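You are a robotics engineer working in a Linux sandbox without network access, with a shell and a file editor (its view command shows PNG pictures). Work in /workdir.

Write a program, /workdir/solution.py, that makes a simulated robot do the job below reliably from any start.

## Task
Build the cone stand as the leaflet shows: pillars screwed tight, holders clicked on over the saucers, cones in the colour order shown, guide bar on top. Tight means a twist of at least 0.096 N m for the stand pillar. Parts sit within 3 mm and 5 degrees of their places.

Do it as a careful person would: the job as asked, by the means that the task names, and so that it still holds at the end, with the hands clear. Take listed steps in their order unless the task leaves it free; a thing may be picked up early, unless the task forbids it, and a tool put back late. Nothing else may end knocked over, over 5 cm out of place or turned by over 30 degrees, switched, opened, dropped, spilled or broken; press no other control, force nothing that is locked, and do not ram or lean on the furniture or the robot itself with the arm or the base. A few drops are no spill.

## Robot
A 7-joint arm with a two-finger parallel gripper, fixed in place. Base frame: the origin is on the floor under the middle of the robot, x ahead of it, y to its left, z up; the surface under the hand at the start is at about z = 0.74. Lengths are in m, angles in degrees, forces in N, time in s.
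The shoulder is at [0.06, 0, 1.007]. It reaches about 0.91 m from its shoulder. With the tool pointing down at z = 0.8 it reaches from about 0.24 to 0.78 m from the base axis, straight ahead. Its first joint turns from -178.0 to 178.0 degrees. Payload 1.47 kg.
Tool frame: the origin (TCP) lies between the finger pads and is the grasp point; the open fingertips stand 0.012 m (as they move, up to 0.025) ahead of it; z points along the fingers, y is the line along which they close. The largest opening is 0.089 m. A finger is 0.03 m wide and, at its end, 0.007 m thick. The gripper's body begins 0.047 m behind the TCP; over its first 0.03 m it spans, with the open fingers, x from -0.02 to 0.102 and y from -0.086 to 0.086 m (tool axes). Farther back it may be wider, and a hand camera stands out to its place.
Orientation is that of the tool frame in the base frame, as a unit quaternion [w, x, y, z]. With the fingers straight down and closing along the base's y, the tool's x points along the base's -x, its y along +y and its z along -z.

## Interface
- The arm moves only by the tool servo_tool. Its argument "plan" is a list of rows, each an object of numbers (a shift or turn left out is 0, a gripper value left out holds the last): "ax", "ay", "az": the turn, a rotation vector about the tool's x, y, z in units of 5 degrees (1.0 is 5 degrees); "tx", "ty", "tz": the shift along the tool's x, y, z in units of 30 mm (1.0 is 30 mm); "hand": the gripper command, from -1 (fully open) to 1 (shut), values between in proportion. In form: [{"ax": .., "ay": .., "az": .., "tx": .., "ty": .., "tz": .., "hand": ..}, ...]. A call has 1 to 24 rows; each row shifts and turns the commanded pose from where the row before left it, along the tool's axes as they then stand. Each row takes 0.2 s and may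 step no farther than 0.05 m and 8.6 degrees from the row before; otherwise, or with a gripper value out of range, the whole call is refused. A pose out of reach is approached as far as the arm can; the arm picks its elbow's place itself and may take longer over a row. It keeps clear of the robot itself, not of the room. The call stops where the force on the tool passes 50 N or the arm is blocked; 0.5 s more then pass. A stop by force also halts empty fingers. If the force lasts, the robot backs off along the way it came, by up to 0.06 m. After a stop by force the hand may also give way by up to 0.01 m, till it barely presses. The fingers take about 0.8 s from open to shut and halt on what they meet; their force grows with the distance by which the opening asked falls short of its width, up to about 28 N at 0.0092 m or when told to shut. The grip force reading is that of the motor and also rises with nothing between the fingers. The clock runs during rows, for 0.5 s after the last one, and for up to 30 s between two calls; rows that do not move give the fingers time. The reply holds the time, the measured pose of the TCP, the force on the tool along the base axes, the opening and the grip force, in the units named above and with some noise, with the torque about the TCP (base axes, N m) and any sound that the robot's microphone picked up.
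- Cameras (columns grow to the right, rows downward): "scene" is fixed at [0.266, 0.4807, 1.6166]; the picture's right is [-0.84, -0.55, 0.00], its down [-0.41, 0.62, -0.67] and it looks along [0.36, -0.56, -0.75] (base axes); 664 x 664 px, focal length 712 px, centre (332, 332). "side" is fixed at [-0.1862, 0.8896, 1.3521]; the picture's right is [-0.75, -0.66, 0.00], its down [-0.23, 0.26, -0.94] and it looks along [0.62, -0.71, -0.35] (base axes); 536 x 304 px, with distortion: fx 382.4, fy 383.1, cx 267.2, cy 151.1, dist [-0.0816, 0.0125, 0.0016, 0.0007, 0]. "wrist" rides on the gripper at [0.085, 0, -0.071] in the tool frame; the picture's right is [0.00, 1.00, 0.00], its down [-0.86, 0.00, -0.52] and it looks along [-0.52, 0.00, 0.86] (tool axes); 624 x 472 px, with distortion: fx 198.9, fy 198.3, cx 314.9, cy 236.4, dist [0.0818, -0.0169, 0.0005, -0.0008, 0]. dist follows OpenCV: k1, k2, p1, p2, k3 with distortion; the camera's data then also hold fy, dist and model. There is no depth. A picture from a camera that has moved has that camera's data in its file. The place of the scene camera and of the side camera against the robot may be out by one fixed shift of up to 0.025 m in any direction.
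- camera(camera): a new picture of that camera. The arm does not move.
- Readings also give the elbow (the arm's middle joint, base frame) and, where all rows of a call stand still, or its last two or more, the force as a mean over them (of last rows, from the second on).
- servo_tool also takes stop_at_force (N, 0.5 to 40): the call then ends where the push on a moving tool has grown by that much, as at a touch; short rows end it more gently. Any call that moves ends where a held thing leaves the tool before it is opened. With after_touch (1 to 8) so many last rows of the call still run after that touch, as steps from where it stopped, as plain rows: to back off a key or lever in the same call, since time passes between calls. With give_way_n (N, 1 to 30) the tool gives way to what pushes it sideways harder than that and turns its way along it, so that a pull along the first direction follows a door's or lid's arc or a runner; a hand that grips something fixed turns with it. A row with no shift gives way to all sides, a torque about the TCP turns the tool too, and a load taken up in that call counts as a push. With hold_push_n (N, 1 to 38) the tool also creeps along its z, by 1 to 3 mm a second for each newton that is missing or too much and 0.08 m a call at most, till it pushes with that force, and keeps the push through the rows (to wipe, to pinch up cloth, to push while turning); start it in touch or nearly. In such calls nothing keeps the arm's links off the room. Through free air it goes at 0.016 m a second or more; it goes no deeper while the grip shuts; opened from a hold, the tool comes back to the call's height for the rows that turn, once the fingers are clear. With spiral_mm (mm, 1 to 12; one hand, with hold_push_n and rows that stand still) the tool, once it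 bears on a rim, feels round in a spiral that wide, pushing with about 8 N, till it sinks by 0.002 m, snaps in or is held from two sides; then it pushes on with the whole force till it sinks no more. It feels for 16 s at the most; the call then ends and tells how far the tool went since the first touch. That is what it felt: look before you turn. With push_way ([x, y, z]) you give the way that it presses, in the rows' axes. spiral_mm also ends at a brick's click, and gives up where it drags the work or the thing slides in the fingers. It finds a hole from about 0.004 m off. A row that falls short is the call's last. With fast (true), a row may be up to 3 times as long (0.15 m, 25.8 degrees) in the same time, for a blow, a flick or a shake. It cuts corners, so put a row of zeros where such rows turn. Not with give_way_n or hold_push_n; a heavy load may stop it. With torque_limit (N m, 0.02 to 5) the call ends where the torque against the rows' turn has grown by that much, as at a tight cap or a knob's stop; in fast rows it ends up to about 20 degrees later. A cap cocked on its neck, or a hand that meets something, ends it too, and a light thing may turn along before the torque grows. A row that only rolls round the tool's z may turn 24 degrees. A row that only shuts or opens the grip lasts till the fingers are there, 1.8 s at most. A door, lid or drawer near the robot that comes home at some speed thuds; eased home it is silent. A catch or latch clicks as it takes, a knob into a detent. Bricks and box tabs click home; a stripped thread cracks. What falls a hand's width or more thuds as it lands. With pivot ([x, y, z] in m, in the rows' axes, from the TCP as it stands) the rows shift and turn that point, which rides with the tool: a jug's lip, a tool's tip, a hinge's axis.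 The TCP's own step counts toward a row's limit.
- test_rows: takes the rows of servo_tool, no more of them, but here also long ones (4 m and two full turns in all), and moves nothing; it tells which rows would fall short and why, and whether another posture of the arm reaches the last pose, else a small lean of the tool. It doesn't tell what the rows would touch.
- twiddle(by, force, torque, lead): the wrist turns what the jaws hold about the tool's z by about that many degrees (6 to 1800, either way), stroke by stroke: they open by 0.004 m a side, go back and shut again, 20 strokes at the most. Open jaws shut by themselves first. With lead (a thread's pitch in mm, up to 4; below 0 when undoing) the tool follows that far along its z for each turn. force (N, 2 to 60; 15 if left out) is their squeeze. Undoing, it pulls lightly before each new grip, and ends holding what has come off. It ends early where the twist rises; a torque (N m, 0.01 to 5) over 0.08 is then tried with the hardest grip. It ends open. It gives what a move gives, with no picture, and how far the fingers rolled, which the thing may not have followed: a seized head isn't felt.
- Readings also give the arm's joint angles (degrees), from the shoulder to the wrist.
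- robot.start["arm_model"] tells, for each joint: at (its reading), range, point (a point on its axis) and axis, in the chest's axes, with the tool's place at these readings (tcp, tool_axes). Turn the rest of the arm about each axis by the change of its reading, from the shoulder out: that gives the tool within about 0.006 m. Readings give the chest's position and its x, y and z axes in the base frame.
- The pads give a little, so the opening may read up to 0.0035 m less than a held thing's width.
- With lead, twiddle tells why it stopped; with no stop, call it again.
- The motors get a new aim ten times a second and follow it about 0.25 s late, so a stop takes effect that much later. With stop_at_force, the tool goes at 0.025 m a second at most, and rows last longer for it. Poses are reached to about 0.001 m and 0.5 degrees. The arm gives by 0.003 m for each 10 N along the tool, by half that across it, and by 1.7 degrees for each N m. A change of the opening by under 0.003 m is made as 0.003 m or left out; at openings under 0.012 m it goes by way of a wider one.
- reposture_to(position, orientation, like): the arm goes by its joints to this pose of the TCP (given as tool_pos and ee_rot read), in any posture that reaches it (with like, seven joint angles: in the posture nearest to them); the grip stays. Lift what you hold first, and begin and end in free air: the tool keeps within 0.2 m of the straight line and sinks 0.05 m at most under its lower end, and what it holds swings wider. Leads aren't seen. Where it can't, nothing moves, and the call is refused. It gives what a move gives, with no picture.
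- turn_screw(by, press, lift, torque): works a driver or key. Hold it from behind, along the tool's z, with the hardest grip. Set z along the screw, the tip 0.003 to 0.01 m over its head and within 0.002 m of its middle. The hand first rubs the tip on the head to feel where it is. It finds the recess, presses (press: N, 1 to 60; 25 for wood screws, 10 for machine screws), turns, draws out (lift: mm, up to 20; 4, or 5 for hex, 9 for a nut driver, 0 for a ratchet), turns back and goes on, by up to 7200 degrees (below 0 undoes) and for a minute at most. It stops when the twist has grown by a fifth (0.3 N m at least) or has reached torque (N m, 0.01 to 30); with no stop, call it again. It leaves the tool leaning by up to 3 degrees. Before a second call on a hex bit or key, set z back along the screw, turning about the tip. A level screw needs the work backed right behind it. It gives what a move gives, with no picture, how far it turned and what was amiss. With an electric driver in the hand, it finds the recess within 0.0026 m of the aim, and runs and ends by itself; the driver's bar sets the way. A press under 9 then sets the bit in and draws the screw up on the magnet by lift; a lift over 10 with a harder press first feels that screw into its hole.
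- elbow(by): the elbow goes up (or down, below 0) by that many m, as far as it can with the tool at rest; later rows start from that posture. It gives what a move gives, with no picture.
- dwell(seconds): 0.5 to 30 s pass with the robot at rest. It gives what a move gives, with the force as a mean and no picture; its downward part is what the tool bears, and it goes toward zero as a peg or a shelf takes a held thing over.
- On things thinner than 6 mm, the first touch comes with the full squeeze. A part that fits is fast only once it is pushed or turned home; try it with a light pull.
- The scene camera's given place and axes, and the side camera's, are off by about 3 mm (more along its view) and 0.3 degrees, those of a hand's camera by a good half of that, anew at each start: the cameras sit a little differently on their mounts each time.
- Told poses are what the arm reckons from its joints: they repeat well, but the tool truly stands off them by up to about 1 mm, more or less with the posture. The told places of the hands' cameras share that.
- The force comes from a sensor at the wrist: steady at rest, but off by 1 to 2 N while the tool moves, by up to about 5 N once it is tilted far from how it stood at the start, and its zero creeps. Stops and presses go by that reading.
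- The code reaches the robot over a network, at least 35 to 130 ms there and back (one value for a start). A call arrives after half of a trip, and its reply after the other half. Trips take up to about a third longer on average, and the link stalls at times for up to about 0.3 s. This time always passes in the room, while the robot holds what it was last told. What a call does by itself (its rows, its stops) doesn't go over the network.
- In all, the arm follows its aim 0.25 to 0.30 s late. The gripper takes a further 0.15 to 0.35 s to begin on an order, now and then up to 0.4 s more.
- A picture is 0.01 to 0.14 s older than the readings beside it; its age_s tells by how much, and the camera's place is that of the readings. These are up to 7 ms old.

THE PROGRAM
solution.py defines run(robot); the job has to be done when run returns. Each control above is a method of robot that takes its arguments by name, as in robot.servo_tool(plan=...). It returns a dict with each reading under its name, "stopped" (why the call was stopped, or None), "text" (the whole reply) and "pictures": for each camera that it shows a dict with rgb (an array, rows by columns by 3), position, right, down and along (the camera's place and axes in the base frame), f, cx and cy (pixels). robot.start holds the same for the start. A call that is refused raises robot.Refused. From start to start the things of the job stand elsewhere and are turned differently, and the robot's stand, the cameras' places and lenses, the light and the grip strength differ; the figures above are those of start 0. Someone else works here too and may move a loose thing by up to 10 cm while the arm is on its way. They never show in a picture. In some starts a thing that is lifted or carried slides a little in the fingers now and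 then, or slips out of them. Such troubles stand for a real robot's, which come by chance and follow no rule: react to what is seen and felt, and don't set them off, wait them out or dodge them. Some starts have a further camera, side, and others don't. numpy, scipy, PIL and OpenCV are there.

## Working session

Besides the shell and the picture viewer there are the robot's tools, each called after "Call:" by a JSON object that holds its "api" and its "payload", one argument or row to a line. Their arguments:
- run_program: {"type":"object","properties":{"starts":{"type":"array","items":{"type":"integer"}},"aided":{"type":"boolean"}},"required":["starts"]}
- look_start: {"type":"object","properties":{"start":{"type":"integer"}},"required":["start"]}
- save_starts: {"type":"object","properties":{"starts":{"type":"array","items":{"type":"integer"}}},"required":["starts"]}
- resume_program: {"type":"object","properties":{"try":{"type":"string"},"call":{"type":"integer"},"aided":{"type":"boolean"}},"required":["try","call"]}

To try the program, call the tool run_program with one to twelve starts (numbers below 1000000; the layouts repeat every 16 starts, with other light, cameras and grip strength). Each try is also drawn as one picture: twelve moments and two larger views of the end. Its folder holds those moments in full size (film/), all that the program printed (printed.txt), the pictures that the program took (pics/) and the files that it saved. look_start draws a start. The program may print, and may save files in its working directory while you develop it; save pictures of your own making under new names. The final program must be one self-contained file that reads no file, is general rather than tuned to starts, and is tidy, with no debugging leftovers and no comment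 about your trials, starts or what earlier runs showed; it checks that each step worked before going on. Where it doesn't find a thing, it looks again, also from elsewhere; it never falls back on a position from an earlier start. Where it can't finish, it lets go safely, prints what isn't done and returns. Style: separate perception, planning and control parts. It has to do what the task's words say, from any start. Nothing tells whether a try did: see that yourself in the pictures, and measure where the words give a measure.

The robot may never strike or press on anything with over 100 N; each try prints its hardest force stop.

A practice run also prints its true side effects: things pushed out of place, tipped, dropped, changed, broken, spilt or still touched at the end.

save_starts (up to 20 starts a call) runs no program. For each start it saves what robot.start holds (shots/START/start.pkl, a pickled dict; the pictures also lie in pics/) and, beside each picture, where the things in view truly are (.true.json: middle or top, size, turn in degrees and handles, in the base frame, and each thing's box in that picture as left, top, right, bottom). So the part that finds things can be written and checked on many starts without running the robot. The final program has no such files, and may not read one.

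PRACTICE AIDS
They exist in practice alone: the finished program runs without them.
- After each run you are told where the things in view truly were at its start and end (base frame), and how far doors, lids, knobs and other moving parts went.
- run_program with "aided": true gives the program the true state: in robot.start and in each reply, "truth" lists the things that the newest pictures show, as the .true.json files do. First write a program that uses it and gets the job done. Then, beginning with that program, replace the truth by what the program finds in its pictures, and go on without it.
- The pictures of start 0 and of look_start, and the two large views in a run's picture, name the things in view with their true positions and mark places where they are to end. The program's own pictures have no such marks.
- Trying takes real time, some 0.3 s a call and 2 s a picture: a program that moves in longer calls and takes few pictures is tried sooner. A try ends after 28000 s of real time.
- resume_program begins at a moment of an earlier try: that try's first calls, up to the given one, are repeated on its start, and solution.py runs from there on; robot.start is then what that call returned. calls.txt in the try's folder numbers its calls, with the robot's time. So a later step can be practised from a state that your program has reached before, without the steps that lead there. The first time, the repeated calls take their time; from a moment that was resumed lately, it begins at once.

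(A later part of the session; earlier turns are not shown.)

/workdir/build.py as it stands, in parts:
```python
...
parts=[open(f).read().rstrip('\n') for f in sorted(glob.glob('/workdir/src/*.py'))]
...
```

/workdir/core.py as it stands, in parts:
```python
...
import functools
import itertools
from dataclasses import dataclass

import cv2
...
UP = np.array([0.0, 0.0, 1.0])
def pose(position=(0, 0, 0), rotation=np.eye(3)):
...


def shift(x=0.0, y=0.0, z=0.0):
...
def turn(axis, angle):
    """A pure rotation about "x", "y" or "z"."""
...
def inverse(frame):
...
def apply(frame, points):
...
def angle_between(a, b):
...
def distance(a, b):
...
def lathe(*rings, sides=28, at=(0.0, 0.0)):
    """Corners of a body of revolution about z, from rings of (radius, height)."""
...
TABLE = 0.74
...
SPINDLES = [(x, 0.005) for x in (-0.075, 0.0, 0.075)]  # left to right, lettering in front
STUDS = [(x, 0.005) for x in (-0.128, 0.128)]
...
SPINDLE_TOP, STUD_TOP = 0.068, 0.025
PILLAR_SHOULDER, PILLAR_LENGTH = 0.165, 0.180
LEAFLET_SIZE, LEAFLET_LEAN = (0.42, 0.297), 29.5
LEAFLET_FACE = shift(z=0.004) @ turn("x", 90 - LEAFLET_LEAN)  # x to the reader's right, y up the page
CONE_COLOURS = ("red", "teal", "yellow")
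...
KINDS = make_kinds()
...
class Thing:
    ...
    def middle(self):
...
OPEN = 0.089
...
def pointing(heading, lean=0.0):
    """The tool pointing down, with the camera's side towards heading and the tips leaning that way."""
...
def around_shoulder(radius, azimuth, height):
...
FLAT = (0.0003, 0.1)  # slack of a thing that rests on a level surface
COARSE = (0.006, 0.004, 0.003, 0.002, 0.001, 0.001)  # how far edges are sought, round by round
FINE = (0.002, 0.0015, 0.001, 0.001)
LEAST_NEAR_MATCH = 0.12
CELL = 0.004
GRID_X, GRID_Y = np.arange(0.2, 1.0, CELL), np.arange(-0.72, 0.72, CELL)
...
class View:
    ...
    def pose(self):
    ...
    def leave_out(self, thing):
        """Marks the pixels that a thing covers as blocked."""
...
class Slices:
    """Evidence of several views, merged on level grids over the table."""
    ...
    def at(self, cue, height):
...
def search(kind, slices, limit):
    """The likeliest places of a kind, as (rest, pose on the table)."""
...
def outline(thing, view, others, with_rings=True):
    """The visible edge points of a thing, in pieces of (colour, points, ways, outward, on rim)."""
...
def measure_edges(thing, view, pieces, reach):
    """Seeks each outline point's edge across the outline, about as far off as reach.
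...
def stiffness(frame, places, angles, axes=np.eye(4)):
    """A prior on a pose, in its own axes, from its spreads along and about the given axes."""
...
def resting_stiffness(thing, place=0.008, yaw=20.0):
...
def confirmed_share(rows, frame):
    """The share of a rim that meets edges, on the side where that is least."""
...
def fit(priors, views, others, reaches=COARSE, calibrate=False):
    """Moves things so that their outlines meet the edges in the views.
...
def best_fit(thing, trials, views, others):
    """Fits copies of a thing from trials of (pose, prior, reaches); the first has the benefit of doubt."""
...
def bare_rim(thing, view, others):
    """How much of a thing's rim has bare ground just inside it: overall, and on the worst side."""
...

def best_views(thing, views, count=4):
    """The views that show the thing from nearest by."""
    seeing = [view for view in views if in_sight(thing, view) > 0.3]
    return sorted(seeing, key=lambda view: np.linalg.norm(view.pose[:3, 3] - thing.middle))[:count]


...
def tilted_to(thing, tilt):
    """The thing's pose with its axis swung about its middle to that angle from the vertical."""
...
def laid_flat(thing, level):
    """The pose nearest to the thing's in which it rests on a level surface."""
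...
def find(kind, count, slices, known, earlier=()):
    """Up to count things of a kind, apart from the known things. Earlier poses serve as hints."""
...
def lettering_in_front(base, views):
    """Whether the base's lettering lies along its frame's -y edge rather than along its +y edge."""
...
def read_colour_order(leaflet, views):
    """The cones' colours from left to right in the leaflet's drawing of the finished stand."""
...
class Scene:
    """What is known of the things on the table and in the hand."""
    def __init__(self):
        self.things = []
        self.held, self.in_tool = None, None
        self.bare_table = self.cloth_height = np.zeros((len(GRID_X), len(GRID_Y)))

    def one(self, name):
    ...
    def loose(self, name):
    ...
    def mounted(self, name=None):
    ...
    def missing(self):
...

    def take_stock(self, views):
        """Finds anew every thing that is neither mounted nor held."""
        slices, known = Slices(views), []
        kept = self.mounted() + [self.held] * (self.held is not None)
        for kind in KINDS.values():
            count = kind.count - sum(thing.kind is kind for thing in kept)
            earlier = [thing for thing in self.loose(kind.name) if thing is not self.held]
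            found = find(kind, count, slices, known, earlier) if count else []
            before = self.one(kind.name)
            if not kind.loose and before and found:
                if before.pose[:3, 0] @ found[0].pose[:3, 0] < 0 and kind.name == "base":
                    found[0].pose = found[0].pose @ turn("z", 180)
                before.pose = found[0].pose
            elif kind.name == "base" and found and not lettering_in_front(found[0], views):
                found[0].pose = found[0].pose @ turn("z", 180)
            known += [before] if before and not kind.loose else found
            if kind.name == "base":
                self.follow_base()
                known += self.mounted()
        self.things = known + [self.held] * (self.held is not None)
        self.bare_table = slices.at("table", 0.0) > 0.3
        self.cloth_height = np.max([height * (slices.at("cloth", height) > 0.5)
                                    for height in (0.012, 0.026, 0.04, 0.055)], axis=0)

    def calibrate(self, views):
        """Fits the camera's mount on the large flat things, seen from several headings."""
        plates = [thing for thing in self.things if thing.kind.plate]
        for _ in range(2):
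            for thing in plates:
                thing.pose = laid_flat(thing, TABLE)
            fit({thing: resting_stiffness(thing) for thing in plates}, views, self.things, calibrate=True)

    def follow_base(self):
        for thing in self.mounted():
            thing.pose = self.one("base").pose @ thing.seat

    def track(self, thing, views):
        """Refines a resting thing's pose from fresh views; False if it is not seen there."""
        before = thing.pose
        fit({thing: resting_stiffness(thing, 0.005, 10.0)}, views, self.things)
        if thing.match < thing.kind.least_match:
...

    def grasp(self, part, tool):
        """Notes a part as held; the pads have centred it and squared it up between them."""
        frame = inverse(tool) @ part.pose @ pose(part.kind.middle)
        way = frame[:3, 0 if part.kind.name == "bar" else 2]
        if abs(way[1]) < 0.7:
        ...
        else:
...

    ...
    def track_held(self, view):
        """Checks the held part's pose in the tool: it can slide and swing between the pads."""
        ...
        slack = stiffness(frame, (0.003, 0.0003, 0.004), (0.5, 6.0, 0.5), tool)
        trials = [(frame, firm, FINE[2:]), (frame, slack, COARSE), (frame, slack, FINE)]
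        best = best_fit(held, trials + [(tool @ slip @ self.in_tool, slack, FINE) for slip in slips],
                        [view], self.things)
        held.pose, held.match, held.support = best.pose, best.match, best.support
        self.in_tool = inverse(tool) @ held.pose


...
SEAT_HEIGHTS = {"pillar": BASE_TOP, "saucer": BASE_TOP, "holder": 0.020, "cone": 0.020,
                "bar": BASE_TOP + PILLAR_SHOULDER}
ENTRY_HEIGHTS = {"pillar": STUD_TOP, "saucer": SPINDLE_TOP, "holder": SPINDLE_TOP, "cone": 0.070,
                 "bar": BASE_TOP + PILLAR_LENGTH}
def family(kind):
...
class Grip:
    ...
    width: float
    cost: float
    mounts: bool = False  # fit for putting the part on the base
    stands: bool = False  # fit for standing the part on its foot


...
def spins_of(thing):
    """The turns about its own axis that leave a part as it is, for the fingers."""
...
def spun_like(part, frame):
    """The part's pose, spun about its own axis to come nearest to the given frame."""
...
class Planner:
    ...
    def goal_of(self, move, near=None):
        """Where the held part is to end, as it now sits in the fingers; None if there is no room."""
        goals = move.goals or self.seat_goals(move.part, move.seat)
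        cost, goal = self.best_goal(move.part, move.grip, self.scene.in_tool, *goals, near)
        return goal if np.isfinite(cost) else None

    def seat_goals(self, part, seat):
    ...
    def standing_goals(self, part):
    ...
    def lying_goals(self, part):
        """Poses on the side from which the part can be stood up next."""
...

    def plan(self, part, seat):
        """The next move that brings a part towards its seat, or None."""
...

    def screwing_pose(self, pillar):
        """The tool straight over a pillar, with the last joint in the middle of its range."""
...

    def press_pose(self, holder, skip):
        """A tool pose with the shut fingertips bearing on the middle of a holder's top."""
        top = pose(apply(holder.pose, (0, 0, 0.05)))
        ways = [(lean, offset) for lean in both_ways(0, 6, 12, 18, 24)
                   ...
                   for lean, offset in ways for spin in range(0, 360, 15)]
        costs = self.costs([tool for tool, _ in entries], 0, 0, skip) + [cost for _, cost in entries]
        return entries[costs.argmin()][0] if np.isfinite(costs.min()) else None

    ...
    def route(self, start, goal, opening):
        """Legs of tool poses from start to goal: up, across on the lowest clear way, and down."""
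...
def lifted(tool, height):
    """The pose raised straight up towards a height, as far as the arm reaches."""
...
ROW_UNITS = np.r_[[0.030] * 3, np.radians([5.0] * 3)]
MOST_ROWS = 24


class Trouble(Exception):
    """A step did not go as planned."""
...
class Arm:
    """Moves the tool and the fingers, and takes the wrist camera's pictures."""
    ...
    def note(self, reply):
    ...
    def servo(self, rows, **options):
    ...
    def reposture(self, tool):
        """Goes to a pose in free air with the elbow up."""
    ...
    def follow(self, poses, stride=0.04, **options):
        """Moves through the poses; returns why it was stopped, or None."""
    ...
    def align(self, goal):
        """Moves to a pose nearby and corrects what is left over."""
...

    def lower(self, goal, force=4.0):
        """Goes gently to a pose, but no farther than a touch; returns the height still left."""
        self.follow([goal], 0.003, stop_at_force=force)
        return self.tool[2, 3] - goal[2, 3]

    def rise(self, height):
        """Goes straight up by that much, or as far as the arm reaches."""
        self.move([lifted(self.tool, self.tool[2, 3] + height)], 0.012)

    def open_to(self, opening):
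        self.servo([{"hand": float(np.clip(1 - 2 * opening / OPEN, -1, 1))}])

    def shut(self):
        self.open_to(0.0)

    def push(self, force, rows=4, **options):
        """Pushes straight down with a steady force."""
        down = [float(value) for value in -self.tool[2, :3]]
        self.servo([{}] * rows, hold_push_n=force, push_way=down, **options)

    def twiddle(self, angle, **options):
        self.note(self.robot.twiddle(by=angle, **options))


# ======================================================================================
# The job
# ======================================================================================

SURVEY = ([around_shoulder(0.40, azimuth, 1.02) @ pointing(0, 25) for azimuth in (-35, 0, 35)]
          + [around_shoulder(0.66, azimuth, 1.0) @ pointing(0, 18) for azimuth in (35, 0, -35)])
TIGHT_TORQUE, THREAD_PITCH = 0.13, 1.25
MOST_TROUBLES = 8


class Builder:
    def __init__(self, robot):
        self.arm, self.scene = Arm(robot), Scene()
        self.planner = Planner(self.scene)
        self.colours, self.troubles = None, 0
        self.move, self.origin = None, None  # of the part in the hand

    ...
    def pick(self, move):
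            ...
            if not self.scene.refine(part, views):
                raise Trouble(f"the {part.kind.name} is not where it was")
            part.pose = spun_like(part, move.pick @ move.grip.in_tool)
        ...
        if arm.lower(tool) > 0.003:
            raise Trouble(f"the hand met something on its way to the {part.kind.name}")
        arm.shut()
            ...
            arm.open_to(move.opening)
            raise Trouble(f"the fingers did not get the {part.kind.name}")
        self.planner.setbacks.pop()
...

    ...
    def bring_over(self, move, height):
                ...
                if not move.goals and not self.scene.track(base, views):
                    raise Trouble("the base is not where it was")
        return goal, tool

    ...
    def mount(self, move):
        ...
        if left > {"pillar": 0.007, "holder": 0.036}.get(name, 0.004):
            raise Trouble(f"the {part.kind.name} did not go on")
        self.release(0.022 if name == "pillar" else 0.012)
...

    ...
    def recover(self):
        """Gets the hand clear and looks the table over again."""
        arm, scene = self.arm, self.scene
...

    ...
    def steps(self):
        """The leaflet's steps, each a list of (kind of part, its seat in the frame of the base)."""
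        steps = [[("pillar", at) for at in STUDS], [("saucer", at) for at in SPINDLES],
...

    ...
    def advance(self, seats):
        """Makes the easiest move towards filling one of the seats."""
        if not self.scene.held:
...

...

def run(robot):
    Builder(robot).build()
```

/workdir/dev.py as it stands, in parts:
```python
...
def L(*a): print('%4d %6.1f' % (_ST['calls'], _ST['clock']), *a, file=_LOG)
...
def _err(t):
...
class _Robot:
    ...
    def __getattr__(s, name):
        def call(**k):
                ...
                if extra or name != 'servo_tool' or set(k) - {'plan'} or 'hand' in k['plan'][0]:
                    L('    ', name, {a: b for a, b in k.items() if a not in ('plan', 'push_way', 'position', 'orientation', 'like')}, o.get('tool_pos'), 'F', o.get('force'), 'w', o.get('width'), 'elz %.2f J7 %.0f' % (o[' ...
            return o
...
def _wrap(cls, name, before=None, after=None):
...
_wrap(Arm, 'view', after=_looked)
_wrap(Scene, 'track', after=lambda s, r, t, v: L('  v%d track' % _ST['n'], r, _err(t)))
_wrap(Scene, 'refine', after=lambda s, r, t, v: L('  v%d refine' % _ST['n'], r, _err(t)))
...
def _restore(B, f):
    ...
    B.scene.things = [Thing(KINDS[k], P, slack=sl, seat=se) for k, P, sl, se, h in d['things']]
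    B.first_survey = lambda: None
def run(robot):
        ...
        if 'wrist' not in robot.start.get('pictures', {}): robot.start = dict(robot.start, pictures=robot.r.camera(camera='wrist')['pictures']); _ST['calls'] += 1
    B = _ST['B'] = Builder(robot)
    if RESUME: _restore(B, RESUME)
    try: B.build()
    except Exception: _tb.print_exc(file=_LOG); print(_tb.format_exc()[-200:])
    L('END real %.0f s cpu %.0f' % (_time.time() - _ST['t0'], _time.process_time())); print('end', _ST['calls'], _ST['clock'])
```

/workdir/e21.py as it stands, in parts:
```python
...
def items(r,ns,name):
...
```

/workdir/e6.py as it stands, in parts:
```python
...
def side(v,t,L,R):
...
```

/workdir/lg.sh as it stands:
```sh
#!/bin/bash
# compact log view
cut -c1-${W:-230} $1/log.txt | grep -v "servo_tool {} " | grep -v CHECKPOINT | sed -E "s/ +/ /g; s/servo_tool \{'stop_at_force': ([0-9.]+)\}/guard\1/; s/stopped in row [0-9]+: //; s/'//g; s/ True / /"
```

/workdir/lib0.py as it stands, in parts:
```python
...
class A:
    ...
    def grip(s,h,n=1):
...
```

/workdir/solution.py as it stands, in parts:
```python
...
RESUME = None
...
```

View /workdir/v/a.png

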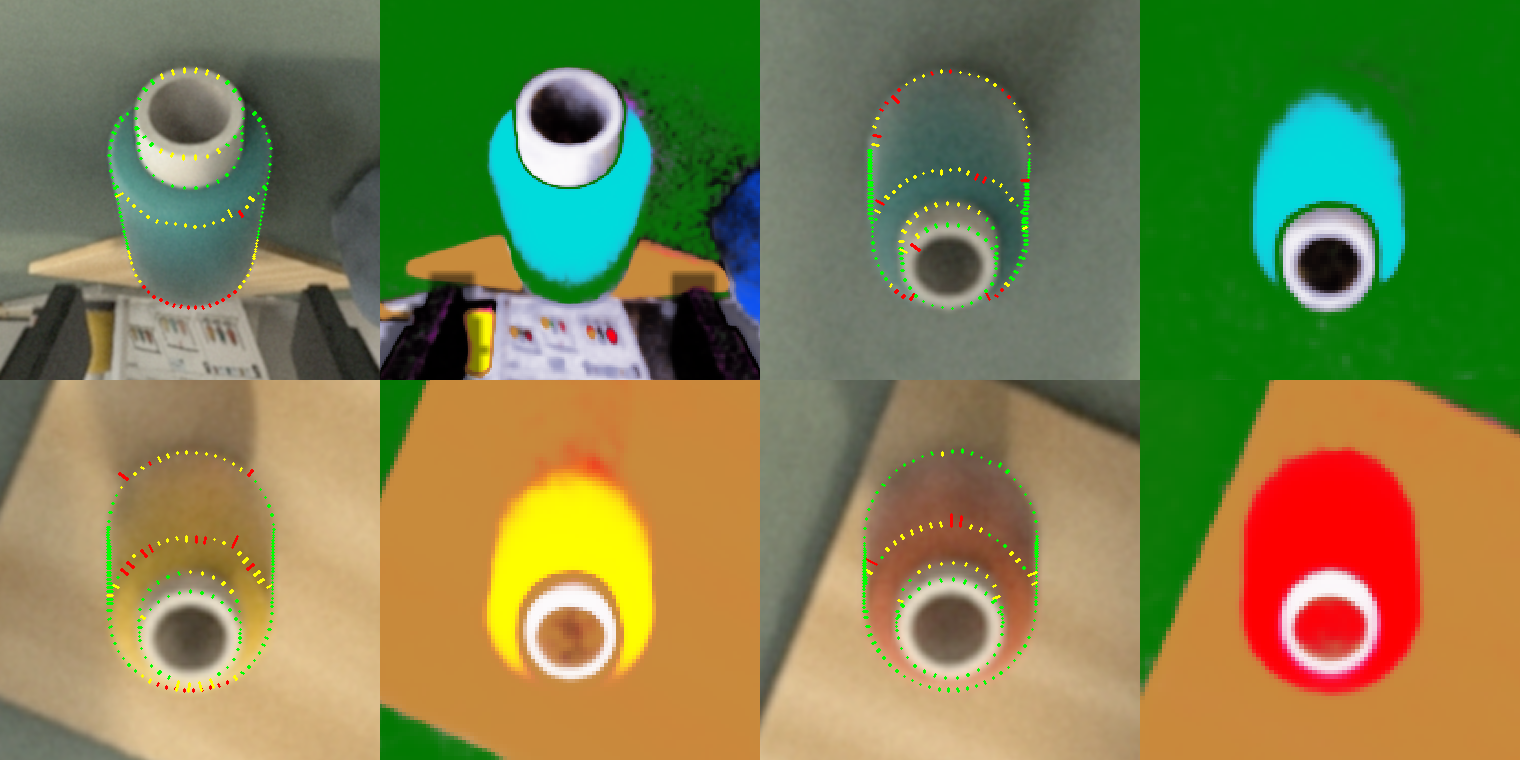

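```bash
cd /workdir; python - <<'E'
s=open('src/d_perception.py').read()
s=s.replace('LEAST_NEAR_MATCH = 0.12\n','')
s=s.replace('''def best_views(thing, views, count=4):''','''def is_shown(thing, view, others):
    """Whether a view from near by shows the thing at its pose."""
    rows = measure_edges(thing, view, outline(thing, view, others), FINE[-1])
    match = confirmed_share(rows, thing.pose)
    if thing.kind.colour in CONE_COLOURS + ("plain",):  # their rims take on the ground's colour
        return match > 0.15
    return match > (0.15 if thing.kind.plate else 0.085) and bare_rim(thing, view, others)[1] < 0.5


def best_views(thing, views, count=4):''')
a=s.index('    def take_stock'); b=s.index('    def grasp')
s=s[:a]+'''    def take_stock(self, views):
        """Finds anew every thing that is neither mounted nor held."""
        slices, known = Slices(views), []
        held = [self.held] if self.held else []
        for kind in KINDS.values():
            count = kind.count - sum(thing.kind is kind for thing in self.mounted() + held)
            earlier = [thing for thing in self.loose(kind.name) if thing is not self.held]
            found = find(kind, count, slices, known, earlier) if count else []
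            if earlier and not kind.loose:
                for thing in found:
                    turned = earlier[0].pose[:3, 0] @ thing.pose[:3, 0] < 0 and kind.plate
                    earlier[0].pose = thing.pose @ turn("z", 180 * turned)
                found = earlier
            known += found
            if kind.name == "base":
                self.follow_base()
                known += self.mounted()
        self.things = known + held
        self.bare_table = slices.at("table", 0.0) > 0.3
        self.cloth_height = np.max([height * (slices.at("cloth", height) > 0.5)
                                    for height in (0.012, 0.026, 0.04, 0.055)], axis=0)

    def calibrate(self, views):
        """Fits the camera's mount on the large flat things, and tells the base's front."""
        plates = [thing for thing in self.things if thing.kind.plate]
        for _ in range(2):
            for thing in plates:
                thing.pose = laid_flat(thing, TABLE)
            priors = {thing: resting_stiffness(thing) for thing in plates}
            fit(priors, views, self.things, calibrate=True)
        base = self.one("base")
        if not lettering_in_front(base, views):
            base.pose = base.pose @ turn("z", 180)

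    def follow_base(self):
        for thing in self.mounted():
            thing.pose = self.one("base").pose @ thing.seat

    def doubt(self, thing):
        """Notes that a thing seems gone; False if it seemed so before and was found there again."""
        first = all(np.linalg.norm(thing.middle - place) > 0.005 for place in self.doubted)
        self.doubted.append(thing.middle)
        return first

    def moved_part(self, view):
        """A loose part whose place now shows bare ground, or None."""
        for part in self.things:
            if part.kind.loose and part.seat is None and part is not self.held:
                if bare_rim(part, view, self.things)[0] > 0.85 and self.doubt(part):
                    return part
        return None

    def adopt(self, thing, fitted, view):
        """Gives a thing its fitted pose, unless the view leaves a doubt that it is still there."""
        others = [other for other in self.things if other is not thing]
        if not is_shown(fitted, view, others) and self.doubt(thing):
            return False
        thing.pose, thing.match = fitted.pose, fitted.match
        return True

    def track_base(self, views):
        """Fits the base anew from close views; False if the last one does not show it there."""
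        base = self.one("base")
        trial = base.pose, resting_stiffness(base, 0.005, 10.0), COARSE
        shown = self.adopt(base, best_fit(base, [trial], views, self.things), views[-1])
        self.follow_base()
        return shown

    def refine(self, part, views):
        """Fits a loose part anew from close views; False if the last one does not show it there."""
        height, tilt = np.minimum(part.slack, (0.0015, 6.0))
        frames = [part.pose] + [shift(*offset) @ part.pose for offset in lathe((0.005, 0), sides=4)]
        if part.kind.name == "saucer" and part.slack != FLAT:
            frames += [tilted_to(part, part.tilt + more) for more in (-8, 8)]
        trials = [(frame, stiffness(frame, (0.003, 0.003, height), (tilt, tilt, 8.0)), FINE)
                  for frame in frames]
        return self.adopt(part, best_fit(part, trials, views, self.things), views[-1])

    def confirm_seated(self, part, seat, view):
        """Whether a part just let go is seen on its seat; if not, it is noted where it is seen."""
        seated = self.one("base").pose @ seat
        frames = [part.pose]
        if part.kind.name == "saucer":
            frames += [seated @ turn(axis, angle) for axis in "xy" for angle in (-12, 12)]
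        trials = [(seated, stiffness(seated, (0.001, 0.001, 0.0005), (0.5, 0.5, 1.0)), FINE)]
        trials += [(frame, stiffness(frame, (0.003, 0.003, 0.002), (6.0, 6.0, 3.0)), COARSE)
                   for frame in frames]
        best = best_fit(part, trials, [view], self.things)
        part.pose, part.match, part.slack = best.pose, best.match, (0.002, 6.0)
        return (is_shown(part, view, self.things)
                and distance(part.pose, seated) < 0.004 and part.tilt < 6)

'''+s[b:]
s=s.replace('''        self.held, self.in_tool = None, None
''','''        self.held, self.in_tool = None, None
        self.doubted = []  # places at which a thing seemed to be gone
''')
s=s.replace('''        trials = [(frame, firm, FINE[2:]), (frame, slack, COARSE), (frame, slack, FINE)]
        best = best_fit(held, trials + [(tool @ slip @ self.in_tool, slack, FINE) for slip in slips],
                        [view], self.things)
''','''        trials = [(frame, firm, FINE[2:]), (frame, slack, COARSE), (frame, slack, FINE)]
        trials += [(tool @ slip @ self.in_tool, slack, FINE) for slip in slips]
        best = best_fit(held, trials, [view], self.things)
''')
open('src/d_perception.py','w').write(s)

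s=open('src/f_control.py').read()
s=s.replace('import itertools','import itertools')
a=s.index('    def lower(')
s=s[:a]+'''    def lower(self, goal, force=4.0):
        """Goes gently to a pose, but no farther than a touch; returns the height still left."""
        self.follow([goal], 0.003, stop_at_force=force)
        return self.tool[2, 3] - goal[2, 3]

    def rise(self, height):
        """Goes straight up by that much, or as far as the arm reaches."""
        self.move([lifted(self.tool, self.tool[2, 3] + height)], 0.012)

    def open_to(self, opening):
        self.servo([{"hand": float(np.clip(1 - 2 * opening / OPEN, -1, 1))}])

    def shut(self):
        self.open_to(0.0)

    def push(self, force, rows, **options):
        """Pushes straight down with a steady force."""
        down = [float(value) for value in -self.tool[2, :3]]
        self.servo([{}] * rows, hold_push_n=force, push_way=down, **options)

    def feel_for_hole(self):
        self.push(8.0, 4, spiral_mm=4)
        self.push(1.0, 4)

    def press(self):
        """Pushes down ever harder till something snaps in, then eases off; True if it snapped."""
        for force in PRESS_FORCES:
            self.push(force, 12, give_way_n=1.0)
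            if "snap" in self.text:
                break
        else:
            self.follow([shift(z=-LAST_SHOVE) @ self.tool], 0.0005)
        snapped = "snap" in self.text
        self.push(1.0, 8, give_way_n=1.0)
        return snapped

    def screw(self, angle, torque):
        """Turns the thing between the jaws, up to a torque; returns how far, and if it is tight."""
        self.note(self.robot.twiddle(by=angle, force=15, torque=torque,
                                     lead=THREAD_PITCH * float(np.sign(angle))))
        rolled = re.search(r"fingers rolled: (-?[\\d.]+)", self.text)
        return abs(float(rolled[1])) if rolled else 0.0, "rose to the torque" in self.text
'''
s=s.replace('''MOST_ROWS = 24
''','''MOST_ROWS = 24
PRESS_FORCES = (15.0, 22.0, 28.0, 33.0, 38.0, 38.0)
LAST_SHOVE = 0.004  # of the arm's give, for some 12 N more
''')
open('src/f_control.py','w').write(s)
s=open('src/a_geometry.py').read()
s=s.replace('import itertools\n','import itertools\nimport re\n')
open('src/a_geometry.py','w').write(s)
s=open('src/b_kit.py').read()
s=s.replace('''PILLAR_SHOULDER, PILLAR_LENGTH = 0.165, 0.180
''','''PILLAR_SHOULDER, PILLAR_LENGTH = 0.165, 0.180
THREAD_PITCH = 1.25  # mm
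''')
open('src/b_kit.py','w').write(s)
E
cat > src/g_job.py <<'E'
# ======================================================================================
# The job
# ======================================================================================

SURVEY = [(0.40, azimuth, 1.02, 25) for azimuth in (-35, 0, 35)]  # radius, azimuth, height, lean
SURVEY += [(0.66, azimuth, 1.0, 18) for azimuth in (35, 0, -35)]
TIGHT_TORQUE = 0.13
LEAST_TURN = 720.0  # a pillar that stops sooner has jammed on its thread
LEAD_INS = {"pillar": 0.005, "holder": 0.030}  # how far over their seats they stand till fastened
MOST_TROUBLES = 14


def survey_pose(radius, azimuth, height, lean, aside=0):
    return around_shoulder(radius, azimuth + aside, height) @ pointing(0, lean)


class Builder:
    def __init__(self, robot):
        self.arm, self.scene = Arm(robot), Scene()
        self.planner = Planner(self.scene)
        self.asides = itertools.cycle((0, 10, -10))
        self.colours = None
        self.move = None  # the one under way
        self.unfastened = None  # a part that stands on the base, yet to be screwed or pressed home
        self.turned = 0.0  # how far that part has been screwed

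    # ----- looking and travelling -----

    def check_grip(self):
        if self.scene.held and self.arm.opening < 0.006:
            name = self.scene.held.kind.name
            self.scene.release(self.arm.tool)
            raise Trouble(f"the {name} slipped out of the fingers")

    def look(self):
        self.check_grip()
        view = self.arm.view()
        if self.scene.held:
            self.scene.track_held(view)
            view.leave_out(self.scene.held)
        return view

    def watch(self):
        """A new view, which must agree with what is known of the loose parts."""
        view = self.look()
        if part := self.scene.moved_part(view):
            raise Trouble(f"the {part.kind.name} has left its place")
        return view

    def watch_base(self, earlier=()):
        view = self.watch()
        if not self.scene.track_base([*earlier, view]):
            raise Trouble("the base is not where it was")
        return view

    def travel(self, goal):
        legs = self.planner.route(self.arm.tool, goal, self.arm.opening)
        if legs is None:
            raise Trouble("there is no clear way for the hand")
        self.arm.move([tool for leg in legs for tool in leg + leg[-1:]])

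    def survey(self):
        """Views of the whole table, from other places than the last time."""
        views, aside = [], next(self.asides)
        for place in SURVEY[:3 if self.scene.held else 6]:
            self.travel(survey_pose(*place, aside))
            views.append(self.look())
        return views

    def explore(self):
        """Finds all things, calibrates the camera on them and reads the leaflet."""
        scene, views = self.scene, []
        self.arm.reposture(survey_pose(*SURVEY[0]))
        for _ in range(3):
            views = views[-9:] + self.survey()
            scene.take_stock(views)
            base, leaflet = scene.one("base"), scene.one("leaflet")
            if base and leaflet:
                for heading in (-90, 0, 90):
                    self.travel(shift(*base.middle[:2], 1.0) @ pointing(heading, 10) @ shift(-0.02))
                    views.append(self.look())
                scene.calibrate(views)
                scene.take_stock(views)
                self.colours = read_colour_order(leaflet, views) or self.colours
            if self.colours and not scene.missing():
                break
        if not self.colours:
            raise Trouble("the base was not found, or the leaflet could not be read")

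    # ----- handling one part -----

    def pick(self, move):
        part, arm = move.part, self.arm
        arm.open_to(move.opening)
        views, tool = [], move.pick
        for height in (0.11, 0.04):
            hover = lifted(tool, tool[2, 3] + height)
            if views:
                arm.move([hover], 0.015)
            else:
                self.travel(hover)
            views.append(self.watch())
            if not self.scene.refine(part, views):
                raise Trouble(f"the {part.kind.name} is not where it was")
            part.pose = spun_like(part, move.pick @ move.grip.in_tool)
            tool = part.pose @ inverse(move.grip.in_tool)
        arm.align(shift(z=arm.tool[2, 3] - tool[2, 3]) @ tool)
        self.planner.setbacks.append(tool)
        if arm.lower(tool) > 0.003:
            raise Trouble(f"the hand met something on its way to the {part.kind.name}")
        arm.shut()
        if abs(arm.opening - move.grip.width) > 0.005:
            arm.open_to(max(move.opening, arm.opening + 0.01))
            raise Trouble(f"the fingers did not get the {part.kind.name}")
        self.planner.setbacks.pop()
        self.move, move.origin = move, part.pose
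        self.scene.grasp(part, arm.tool)
        arm.rise(0.04)
        self.look()

    def release(self, play):
        self.check_grip()
        self.arm.open_to(self.arm.opening + play)
        self.scene.release(self.arm.tool)

    def bring_over(self, move, height):
        """Carries the held part to that height over its goal; returns the goal, and the tool's."""
        arm, views = self.arm, []
        for stage in range(3):
            goal = self.planner.goal_of(move, arm.tool if stage else None)
            if goal is None:
                raise Trouble(f"there is no room to put the {move.part.kind.name} down as it is held")
            tool = goal @ inverse(self.scene.in_tool)
            hover = lifted(tool, tool[2, 3] + height + (0.008 if stage else 0.035))
            if stage == 0 or angle_between(hover[:3, 0], arm.tool[:3, 0]) > 12:
                self.travel(hover)
            if stage:
                arm.align(hover)
            if stage < 2:
                views.append(self.watch() if move.goals else self.watch_base(views))
        return goal, tool

    def set_down(self, move):
        goal, tool = self.bring_over(move, 0.008)
        if self.arm.lower(shift(z=-0.008) @ tool, 3.0) > 0.015:
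            raise Trouble(f"the {move.part.kind.name} met something on its way down")
        self.release(0.018)
        move.part.pose, move.part.slack = goal, FLAT
        self.arm.rise(0.06)

    def thread_on(self, tool, lead_in):
        """Lowers the held part onto its pin; returns how far it has stayed over where it should get."""
        arm = self.arm
        left = arm.lower(shift(z=-0.003) @ tool) - 0.003 - lead_in
        for _ in range(2):
            self.check_grip()
            if left < (0.002 if lead_in < 0.01 else 0.005):
                break
            arm.feel_for_hole()
            left = arm.lower(shift(z=tool[2, 3] - arm.tool[2, 3] - 0.003) @ arm.tool) - 0.003 - lead_in
        return left

    def mount(self, move):
        part, base, name = move.part, self.scene.one("base"), family(move.part.kind)
        entry, lead_in = ENTRY_HEIGHTS[name] - move.seat[2, 3], LEAD_INS.get(name, 0.0)
        goal, tool = self.bring_over(move, entry)
        if self.thread_on(tool, lead_in) > min(0.008, (entry - lead_in) / 2):
            raise Trouble(f"the {part.kind.name} did not go on")
        self.release(0.022 if name == "pillar" else 0.012)
        move.seat = inverse(base.pose) @ goal
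        if lead_in:
            part.seat, self.unfastened, self.turned = move.seat @ shift(z=lead_in), part, 0.0
            self.scene.follow_base()
        else:
            self.arm.rise(0.07)
            if self.scene.confirm_seated(part, move.seat, self.watch_base()):
                part.seat = move.seat
                self.scene.follow_base()

    def fasten(self, part):
        home = self.screw_tight(part) if part.kind.name == "pillar" else self.click_home(part)
        part.seat, self.unfastened = self.move.seat if home else None, None
        self.scene.follow_base()
        if not home:
            raise Trouble(f"the {part.kind.name} could not be fastened")
        self.arm.rise(0.07)
        self.watch_base()

    def screw_tight(self, pillar):
        """Turns a pillar down by its head till the torque rises; False if it never does."""
        arm = self.arm
        if distance(arm.tool, self.planner.screwing_pose(pillar)) > 0.005 or not arm.is_set_to_roll():
            arm.rise(0.07)
            arm.open_to(0.04)
            self.travel(shift(z=0.06) @ self.planner.screwing_pose(pillar))
            self.watch_base()
            tool = self.planner.screwing_pose(pillar)
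            arm.align(shift(z=arm.tool[2, 3] - tool[2, 3]) @ tool)
            if arm.lower(tool) > 0.003:
                raise Trouble("the hand met something on its way to the pillar")
        for _ in range(5):
            angle, tight = arm.screw(1800, TIGHT_TORQUE)
            self.turned += angle
            if tight and self.turned > LEAST_TURN:
                return True
            if tight:
                arm.screw(-self.turned - 120, 2 * TIGHT_TORQUE)
                self.turned = 0.0
        return False

    def click_home(self, holder):
        """Presses a holder down with the shut fingertips; False if it is not on its spindle."""
        arm, base = self.arm, self.scene.one("base")
        arm.rise(0.04)
        arm.shut()
        tool = self.planner.press_pose(base.pose @ self.move.seat, holder)
        if tool is None:
            raise Trouble("there is no room to press the holder")
        self.travel(shift(z=0.045) @ tool)
        arm.align(shift(z=0.04) @ tool)
        arm.lower(shift(z=-0.002) @ tool)
        if arm.tool[2, 3] > tool[2, 3] + 0.003:
            snapped = arm.press()
            if arm.tool[2, 3] > tool[2, 3] + 0.003:
                raise Trouble("the holder does not go home")
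            if snapped:
                return True
        arm.rise(0.07)
        return self.scene.confirm_seated(holder, self.move.seat, self.look())

    # ----- when things go wrong -----

    def recover(self):
        """Gets the hand clear and looks the table over again."""
        arm, scene, move = self.arm, self.scene, self.move
        arm.follow([lifted(arm.tool, arm.tool[2, 3] + 0.06)], 0.012)
        if scene.held and arm.opening < 0.006:
            scene.release(arm.tool)
        scene.take_stock(self.survey())
        if scene.held:
            move.failures += 1
            move.goals = self.planner.goals_after_failure(move)

    def give_up(self):
        """Puts down what the hand holds, and takes the hand clear."""
        arm = self.arm
        if self.scene.held:
            try:
                self.move.goals = self.planner.lying_goals(self.scene.held)
                self.set_down(self.move)
            except Trouble:
                arm.lower(shift(z=TABLE - arm.tool[2, 3]) @ arm.tool)
                arm.open_to(arm.opening + 0.015)
        arm.follow([lifted(arm.tool, max(arm.tool[2, 3], 1.0))], 0.012)

    # ----- the steps -----

    def steps(self):
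        """The leaflet's steps, each a list of (kind of part, its seat in the frame of the base)."""
        steps = [[("pillar", at) for at in STUDS], [("saucer", at) for at in SPINDLES],
                 [("holder", at) for at in SPINDLES],
                 [(colour + " cone", at) for colour, at in zip(self.colours, SPINDLES)],
                 [("bar", SPINDLES[1])]]
        return [[(name, shift(*at, SEAT_HEIGHTS[family(KINDS[name])])) for name, at in step]
                for step in steps]

    def open_steps(self):
        """The steps that are not done yet, with the seats that are still empty."""
        steps = [[(name, seat) for name, seat in step
                  if not any(distance(part.seat, seat) < 0.001 for part in self.scene.mounted(name))]
                 for step in self.steps()]
        return [step for step in steps if step]

    def advance(self, seats):
        """Makes the easiest move towards filling one of the seats."""
        if not (self.scene.held or self.unfastened):
            first = {name: seat for name, seat in seats[::-1]}
            moves = [self.planner.plan(part, seat) for name, seat in first.items()
                     for part in self.scene.loose(name)]
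            if not any(moves):
                raise Trouble("no part for the next step is found within reach")
            self.pick(min(filter(None, moves), key=lambda move: move.cost))
        if self.scene.held:
            (self.set_down if self.move.goals else self.mount)(self.move)
        if self.unfastened:
            self.fasten(self.unfastened)

    def build(self):
        self.explore()
        troubles, upset = 0, False
        while steps := self.open_steps():
            try:
                if upset:
                    self.recover()
                upset = False
                self.advance(steps[0])
            except Trouble:
                troubles, upset = troubles + 1, True
                if troubles > MOST_TROUBLES:
                    raise
        self.arm.rise(0.08)

    def undone(self):
        if not self.colours:
            return ["all parts"]
        return [name for step in self.open_steps() for name, _ in step]


def run(robot):
    builder = Builder(robot)
    try:
        builder.build()
    except (Trouble, robot.Refused) as reason:
        builder.give_up()
        print(f"Stopped: {reason}. Not mounted: {', '.join(builder.undone()) or 'nothing'}.")
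    else:
        print("The cone stand is built.")
E
python - <<'E'
s=open('/workdir/src/e_planning.py').read()
s=s.replace('''    cost: float
    failures: int = 0
''','''    cost: float
    origin: np.ndarray = None  # where the part lay when it was taken
    failures: int = 0
''')
s=s.replace('''    def press_pose(self, holder, skip):
        """A tool pose with the shut fingertips bearing on the middle of a holder's top."""
        top = pose(apply(holder.pose, (0, 0, 0.05)))''','''    def press_pose(self, seated, holder):
        """A tool pose with the shut fingertips bearing on the middle of a seated holder's top."""
        top = pose(apply(seated, (0, 0, 0.05)))''').replace('0, 0, skip) + [cost','0, 0, holder) + [cost')
s=s.replace('''    def plan(self, part, seat):''','''    def goals_after_failure(self, move):
        """Where a held part is to go now. After two failures it is put back, to be taken anew."""
        part = move.part
        if move.failures % 3 == 2 and part.kind.name != "pillar":
            return [move.origin @ turn("z", spin) for spin in spins_of(part)], 0.0
        if move.goals:
            return self.standing_goals(part) if move.grip.stands else self.lying_goals(part)
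        return None

    def plan(self, part, seat):''')
s=s.replace('''        goals = move.goals or self.seat_goals(move.part, move.seat)
''','''        goals = move.goals or self.seat_goals(move.part, move.seat)
        if not goals[0]:
            return None
''')
open('/workdir/src/e_planning.py','w').write(s)
s=open('/workdir/src/f_control.py').read()
s=s.replace('''    def screw(self''','''    def is_set_to_roll(self):
        """Whether the tool points straight down, with room in the last joint to either side."""
        return angle_between(self.tool[:3, 2], -UP) < 1.5 and abs(self.joints[6]) < 60

    def screw(self''')
open('/workdir/src/f_control.py','w').write(s)
s=open('/workdir/dev.py').read()
s=s.replace("_wrap(Scene, 'track', after=lambda s, r, t, v: L('  v%d track' % _ST['n'], r, _err(t)))","_wrap(Scene, 'track_base', after=lambda s, r, v: L('  v%d track' % _ST['n'], r, _err(s.one('base'))))")
s=s.replace("B.first_survey = lambda: None","B.explore = lambda: None")
s=s.replace("""    B = _ST['B'] = Builder(robot)
    if RESUME: _restore(B, RESUME)
    try: B.build()
""","""    def made(s, *a):
        _ST['B'] = s
        if RESUME: _restore(s, RESUME)
    _wrap(Builder, '__init__', after=made)
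    try: _run(robot)
""").replace("def run(robot):","_run = run\ndef run(robot):")
s=s.replace("' | '.join(extra)","re.sub(r'stops so far: \\d+, the hardest at \\d+ N', '', ' | '.join(extra))")
open('/workdir/dev.py','w').write(s)
E
python build.py dev.py; python -c "import solution"; python -m pyflakes core.py 2>/dev/null; python e8.py 0 5 | tail -5 | cut -c1-250; grep -n "lettering\|calibrate" e8.py
```

```text
S 0 16s [] base [ 0.1  0.  -0.1] yaw -0.2 rty minmatch lea0.28 boa0.23 bar0.41 sau0.32 hol0.26  co0.37 pil0.29
    saucer [ 2.4 -0.1 -2.7] m0.32 tilt 7/17
S 5 15s [] base [ 0.5 -0.5 -0.1] yaw -0.3 rty minmatch lea0.40 boa0.40 bar0.42 sau0.40 hol0.33  co0.42 pil0.34
    saucer [ 1.3 -0.2 -2.3] m0.40 tilt 12/16
4:    vs=dviews(s,range(9)); T=dtruth(s); t0=time.time(); sc=Scene(); sc.take_stock(vs[:6]); sc.calibrate(vs); sc.take_stock(vs)
```

Call:
{"api": "run_program", "payload": {
  "starts": [0,2,3,7],
  "aided": true
}}

```text
start 0: the program did not end by itself; ended at 46894 s after 26378 calls; force stops 0; side effects: none; picture: runs/021_start0/film.png
truly, at the start (base frame, m): cone stand base middle [0.646, -0.101, 0.774], turned -96.0 degrees; cone saucer middle [0.468, 0.174, 0.754], turned -169.0 degrees; overlocker cone middle [0.711, 0.288, 0.799], turned -75.0 degrees; cone saucer middle [0.619, 0.17, 0.755], turned -109.0 degrees; overlocker cone middle [0.546, 0.261, 0.799], turned 91.0 degrees; cone saucer middle [0.712, 0.15, 0.755], turned 90.0 degrees; overlocker cone middle [0.617, 0.25, 0.799], turned 90.0 degrees; thread guide bar middle [0.617, -0.455, 0.761], turned 0.0 degrees; stand pillar middle [0.637, -0.385, 0.839], turned 90.0 degrees; stand pillar middle [0.717, -0.385, 0.839], turned 90.0 degrees;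 cone holder middle [0.554, -0.373, 0.764], turned -87.0 degrees; cone holder middle [0.489, -0.345, 0.764], turned -175.0 degrees; cone holder middle [0.538, -0.239, 0.755], turned 45.0 degrees; pillar parts board middle [0.617, -0.38, 0.749], turned -90.0 degrees
truly, at the end (base frame, m): cone stand base middle [0.646, -0.101, 0.774], turned -96.0 degrees; cone saucer middle [0.643, -0.177, 0.762], turned 150.0 degrees; overlocker cone middle [0.711, 0.288, 0.799], turned -75.0 degrees; cone saucer middle [0.651, -0.102, 0.762], turned 153.0 degrees; overlocker cone middle [0.546, 0.261, 0.799], turned 91.0 degrees; cone saucer middle [0.66, -0.027, 0.762], turned 26.0 degrees; overlocker cone middle [0.617, 0.25, 0.799], turned 90.0 degrees; thread guide bar middle [0.617, -0.455, 0.761], turned 0.0 degrees; stand pillar middle [0.665, 0.026, 0.846], turned 166.0 degrees; stand pillar middle [0.637, -0.229, 0.846], turned 77.0 degrees; cone holder middle [0.554, -0.373, 0.764], turned -87.0 degrees; cone holder middle [0.659, -0.027, 0.785], turned -69.0 degrees; cone holder middle [0.538, -0.239, 0.755], turned 45.0 degrees; pillar parts board middle [0.617, -0.38, 0.749], turned -90.0 degrees; cone stand leaflet middle [0.862, -0.089, 0.873], turned -90.0 degrees
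225 TROUBLE the hand met something on its way to the holder

start 2: the program ran to its end; ended at 880 s after 343 calls; force stops 0; side effects: none; picture: runs/021_start2/film.png
truly, at the start (base frame, m): cone stand base middle [0.55, 0.01, 0.774], turned 8.0 degrees; cone saucer middle [0.509, 0.16, 0.755], turned -123.0 degrees; overlocker cone middle [0.773, 0.396, 0.763], turned 115.0 degrees; cone saucer middle [0.603, 0.211, 0.755], turned -102.0 degrees; overlocker cone middle [0.514, 0.333, 0.799], turned 38.0 degrees; cone saucer middle [0.694, 0.191, 0.755], turned 91.0 degrees; overlocker cone middle [0.608, 0.336, 0.799], turned 41.0 degrees; thread guide bar middle [0.617, -0.405, 0.761], turned 0.0 degrees; stand pillar middle [0.637, -0.335, 0.839], turned 90.0 degrees; stand pillar middle [0.717, -0.335, 0.839], turned 90.0 degrees; cone holder middle [0.686, -0.174, 0.755], turned 92.0 degrees; cone holder middle [0.519, -0.351, 0.764], turned -143.0 degrees; cone holder middle [0.655, -0.292, 0.764], turned -98.0 degrees; pillar parts board middle [0.617, -0.33, 0.749], turned -90.0 degrees
truly, at the end (base frame, m): cone stand base middle [0.549, 0.01, 0.774], turned 7.0 degrees; cone saucer middle [0.622, 0.024, 0.762], turned 89.0 degrees; overlocker cone middle [0.773, 0.396, 0.763], turned 115.0 degrees; cone saucer middle [0.548, 0.015, 0.762], turned -131.0 degrees; overlocker cone middle [0.514, 0.333, 0.799], turned 38.0 degrees; cone saucer middle [0.475, 0.006, 0.762], turned 37.0 degrees; overlocker cone middle [0.608, 0.336, 0.799], turned 41.0 degrees; thread guide bar middle [0.617, -0.405, 0.761], turned 0.0 degrees; stand pillar middle [0.422, -0.002, 0.846], turned 147.0 degrees; stand pillar middle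 [0.675, 0.031, 0.846], turned 105.0 degrees; cone holder middle [0.686, -0.174, 0.755], turned 92.0 degrees; cone holder middle [0.519, -0.351, 0.764], turned -143.0 degrees; cone holder middle [0.655, -0.292, 0.764], turned -98.0 degrees; pillar parts board middle [0.617, -0.33, 0.749], turned -90.0 degrees
159 TROUBLE the hand met something on its way to the saucer
173 TROUBLE no part for the next step is found within reach
186 TROUBLE no part for the next step is found within reach
199 TROUBLE no part for the next step is found within reach
212 TROUBLE no part for the next step is found within reach
225 TROUBLE no part for the next step is found within reach
238 TROUBLE no part for the next step is found within reach
251 TROUBLE no part for the next step is found within reach
264 TROUBLE no part for the next step is found within reach
277 TROUBLE no part for the next step is found within reach
290 TROUBLE no part for the next step is found within reach
303 TROUBLE no part for the next step is found within reach
316 TROUBLE no part for the next step is found within reach
329 TROUBLE no part for the next step is found within reach
342 TROUBLE no part for the next step is found within reach
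Stopped: no part for the next step is found within reach. Not mounted: saucer, holder, holder, holder, red cone, teal cone, yellow cone, bar.
end 343 879.7

start 3: the program ran to its end; ended at 968 s after 448 calls; force stops 0; side effects: none; picture: runs/021_start3/film.png
truly, at the start (base frame, m): cone stand base middle [0.679, 0.025, 0.774], turned -94.0 degrees; cone saucer middle [0.519, 0.264, 0.755], turned -175.0 degrees; overlocker cone middle [0.83, 0.318, 0.763], turned 65.0 degrees; cone saucer middle [0.602, 0.25, 0.755], turned 87.0 degrees; overlocker cone middle [0.496, 0.404, 0.799], turned 131.0 degrees; cone saucer middle [0.697, 0.246, 0.755], turned 87.0 degrees; overlocker cone middle [0.647, 0.324, 0.799], turned -15.0 degrees; thread guide bar middle [0.617, -0.355, 0.761], turned 0.0 degrees; stand pillar middle [0.637, -0.285, 0.839], turned 90.0 degrees; stand pillar middle [0.717, -0.285, 0.839], turned 90.0 degrees; cone holder middle [0.7, -0.194, 0.764], turned -30.0 degrees; cone holder middle [0.54, -0.099, 0.755], turned -159.0 degrees; cone holder middle [0.63, -0.182, 0.764], turned 35.0 degrees
truly, at the end (base frame, m): cone stand base middle [0.679, 0.024, 0.774], turned -94.0 degrees; cone saucer middle [0.689, 0.099, 0.762], turned -149.0 degrees; overlocker cone middle [0.689, 0.098, 0.81], turned 143.0 degrees; cone saucer middle [0.684, 0.024, 0.762], turned 119.0 degrees; overlocker cone middle [0.685, 0.024, 0.81], turned 99.0 degrees; cone saucer middle [0.679, -0.051, 0.762], turned 48.0 degrees; overlocker cone middle [0.679, -0.05, 0.81], turned -108.0 degrees; thread guide bar middle [0.684, 0.024, 0.925], turned 86.0 degrees; stand pillar middle [0.693, 0.152, 0.846], turned 107.0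 degrees; stand pillar middle [0.675, -0.104, 0.846], turned 91.0 degrees; cone holder middle [0.684, 0.024, 0.785], turned 135.0 degrees; cone holder middle [0.689, 0.099, 0.785], turned 48.0 degrees; cone holder middle [0.679, -0.051, 0.785], turned 89.0 degrees; cone stand leaflet middle [0.862, 0.011, 0.873], turned -90.0 degrees
The cone stand is built.
end 448 968.3

start 7: the program ran to its end; ended at 939 s after 432 calls; force stops 0; side effects: none; picture: runs/021_start7/film.png
truly, at the start (base frame, m): cone stand base middle [0.557, 0.049, 0.774], turned 5.0 degrees; cone saucer middle [0.521, 0.221, 0.755], turned 158.0 degrees; overlocker cone middle [0.746, 0.373, 0.799], turned -123.0 degrees; cone saucer middle [0.617, 0.25, 0.755], turned 90.0 degrees; overlocker cone middle [0.487, 0.335, 0.799], turned -132.0 degrees; cone saucer middle [0.712, 0.25, 0.755], turned 90.0 degrees; overlocker cone middle [0.618, 0.456, 0.775], turned 4.0 degrees; thread guide bar middle [0.617, -0.355, 0.761], turned 0.0 degrees; stand pillar middle [0.637, -0.285, 0.839], turned 90.0 degrees; stand pillar middle [0.717, -0.285, 0.839], turned 90.0 degrees; cone holder middle [0.495, -0.266, 0.764], turned -87.0 degrees; cone holder middle [0.606, -0.183, 0.764], turned 39.0 degrees; cone holder middle [0.566, -0.259, 0.764], turned 73.0 degrees; cone parts board middle [0.617, 0.3, 0.744], turned -90.0 degrees
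truly, at the end (base frame, m): cone stand base middle [0.557, 0.048, 0.774], turned 5.0 degrees; cone saucer middle [0.631, 0.06, 0.762], turned 167.0 degrees; overlocker cone middle [0.483, 0.046, 0.81], turned 63.0 degrees; cone saucer middle [0.483, 0.046, 0.762], turned 117.0 degrees; overlocker cone middle [0.557, 0.053, 0.81], turned 179.0 degrees; cone saucer middle [0.557, 0.053, 0.762], turned 90.0 degrees; overlocker cone middle [0.631, 0.06, 0.81], turned -158.0 degrees; thread guide bar middle [0.556, 0.053, 0.925], turned 6.0 degrees; stand pillar middle [0.429, 0.041, 0.846], turned 101.0 degrees; stand pillar middle [0.684, 0.065, 0.846], turned 104.0 degrees; cone holder middle [0.631, 0.06, 0.785], turned 170.0 degrees; cone holder middle [0.482, 0.046, 0.785], turned 82.0 degrees; cone holder middle [0.557, 0.053, 0.785], turned 131.0 degrees; cone stand leaflet middle [0.862, 0.011, 0.873], turned -90.0 degrees; cone parts board middle [0.617, 0.3, 0.744], turned -90.0 degrees
358 TROUBLE the yellow cone is not where it was
The cone stand is built.
end 432 938.7
```

```bash
cd /workdir; du -sh runs/021_start0; df -h /workdir | tail -1; ./lg.sh runs/021_start0 | grep -E "PICK|TROUBLE|refine|lowered|held|STOCK" | awk '$1>160 && $1<300' | cut -c1-150 | head -60
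```

```text
92M	runs/021_start0
/dev/vda        252G  3.2G   78G   4% /
 162 493.6 v47 refine holder m0.24 err [-0.6 -0. -0. ] tilt 0/0
 163 497.3 lowered, left -0.6 mm, xy off [ 0.3 -0.3]
 166 500.8 v48 held s0.20 holder m0.23 err [-0.4 -0.6 0.3] tilt 0/0 <- [-0.4 -0.5 0.4] tilt 0/0
 169 508.9 v49 held s0.25 holder m0.28 err [-1. -1.1 -2.9] tilt 3/0 <- [0.6 0.1 0.2] tilt 0/0
 171 512.6 v50 held s0.26 holder m0.31 err [-0.9 -2.1 -2.5] tilt 1/3 <- [-0.9 -2.2 -2.5] tilt 1/3
 172 515.6 lowered, left 35.4 mm, xy off [-0.2 -0.3]
 178 526.6 lowered, left 30.8 mm, xy off [0.7 0.3]
 183 537.0 PICK holder [ 0.554 -0.373 0.763] rest cost 3.6 lean 54 w 0.031
 187 544.1 v52 refine holder m0.31 err [ 0.7 0.2 -0.5] tilt 96/96
 189 545.2 v53 refine holder m0.34 err [ 0.6 0.1 -0.5] tilt 96/96
 225 586.1 lowered, left 160.5 mm, xy off [ 57.2 137.4]
 225 586.1 TROUBLE the hand met something on its way to the holder
 239 609.3 STOCK missing [] lea0.33 pil0.47 con0.23 bas0.56 sau0.36 sau0.32 sau0.33 hol0.31 pil0.35 pil0.32 bar0.50 hol0.31 hol0.29 red0.52 tea0.42 ye
 239 609.3 PICK holder [ 0.555 -0.374 0.764] rest cost 4.1 lean 34 w 0.031
 242 619.8 v60 refine holder m0.20 err [-0.5 0. -0.5] tilt 96/96
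 244 621.1 v61 refine holder m0.23 err [-0.3 0. -0.5] tilt 96/96
```

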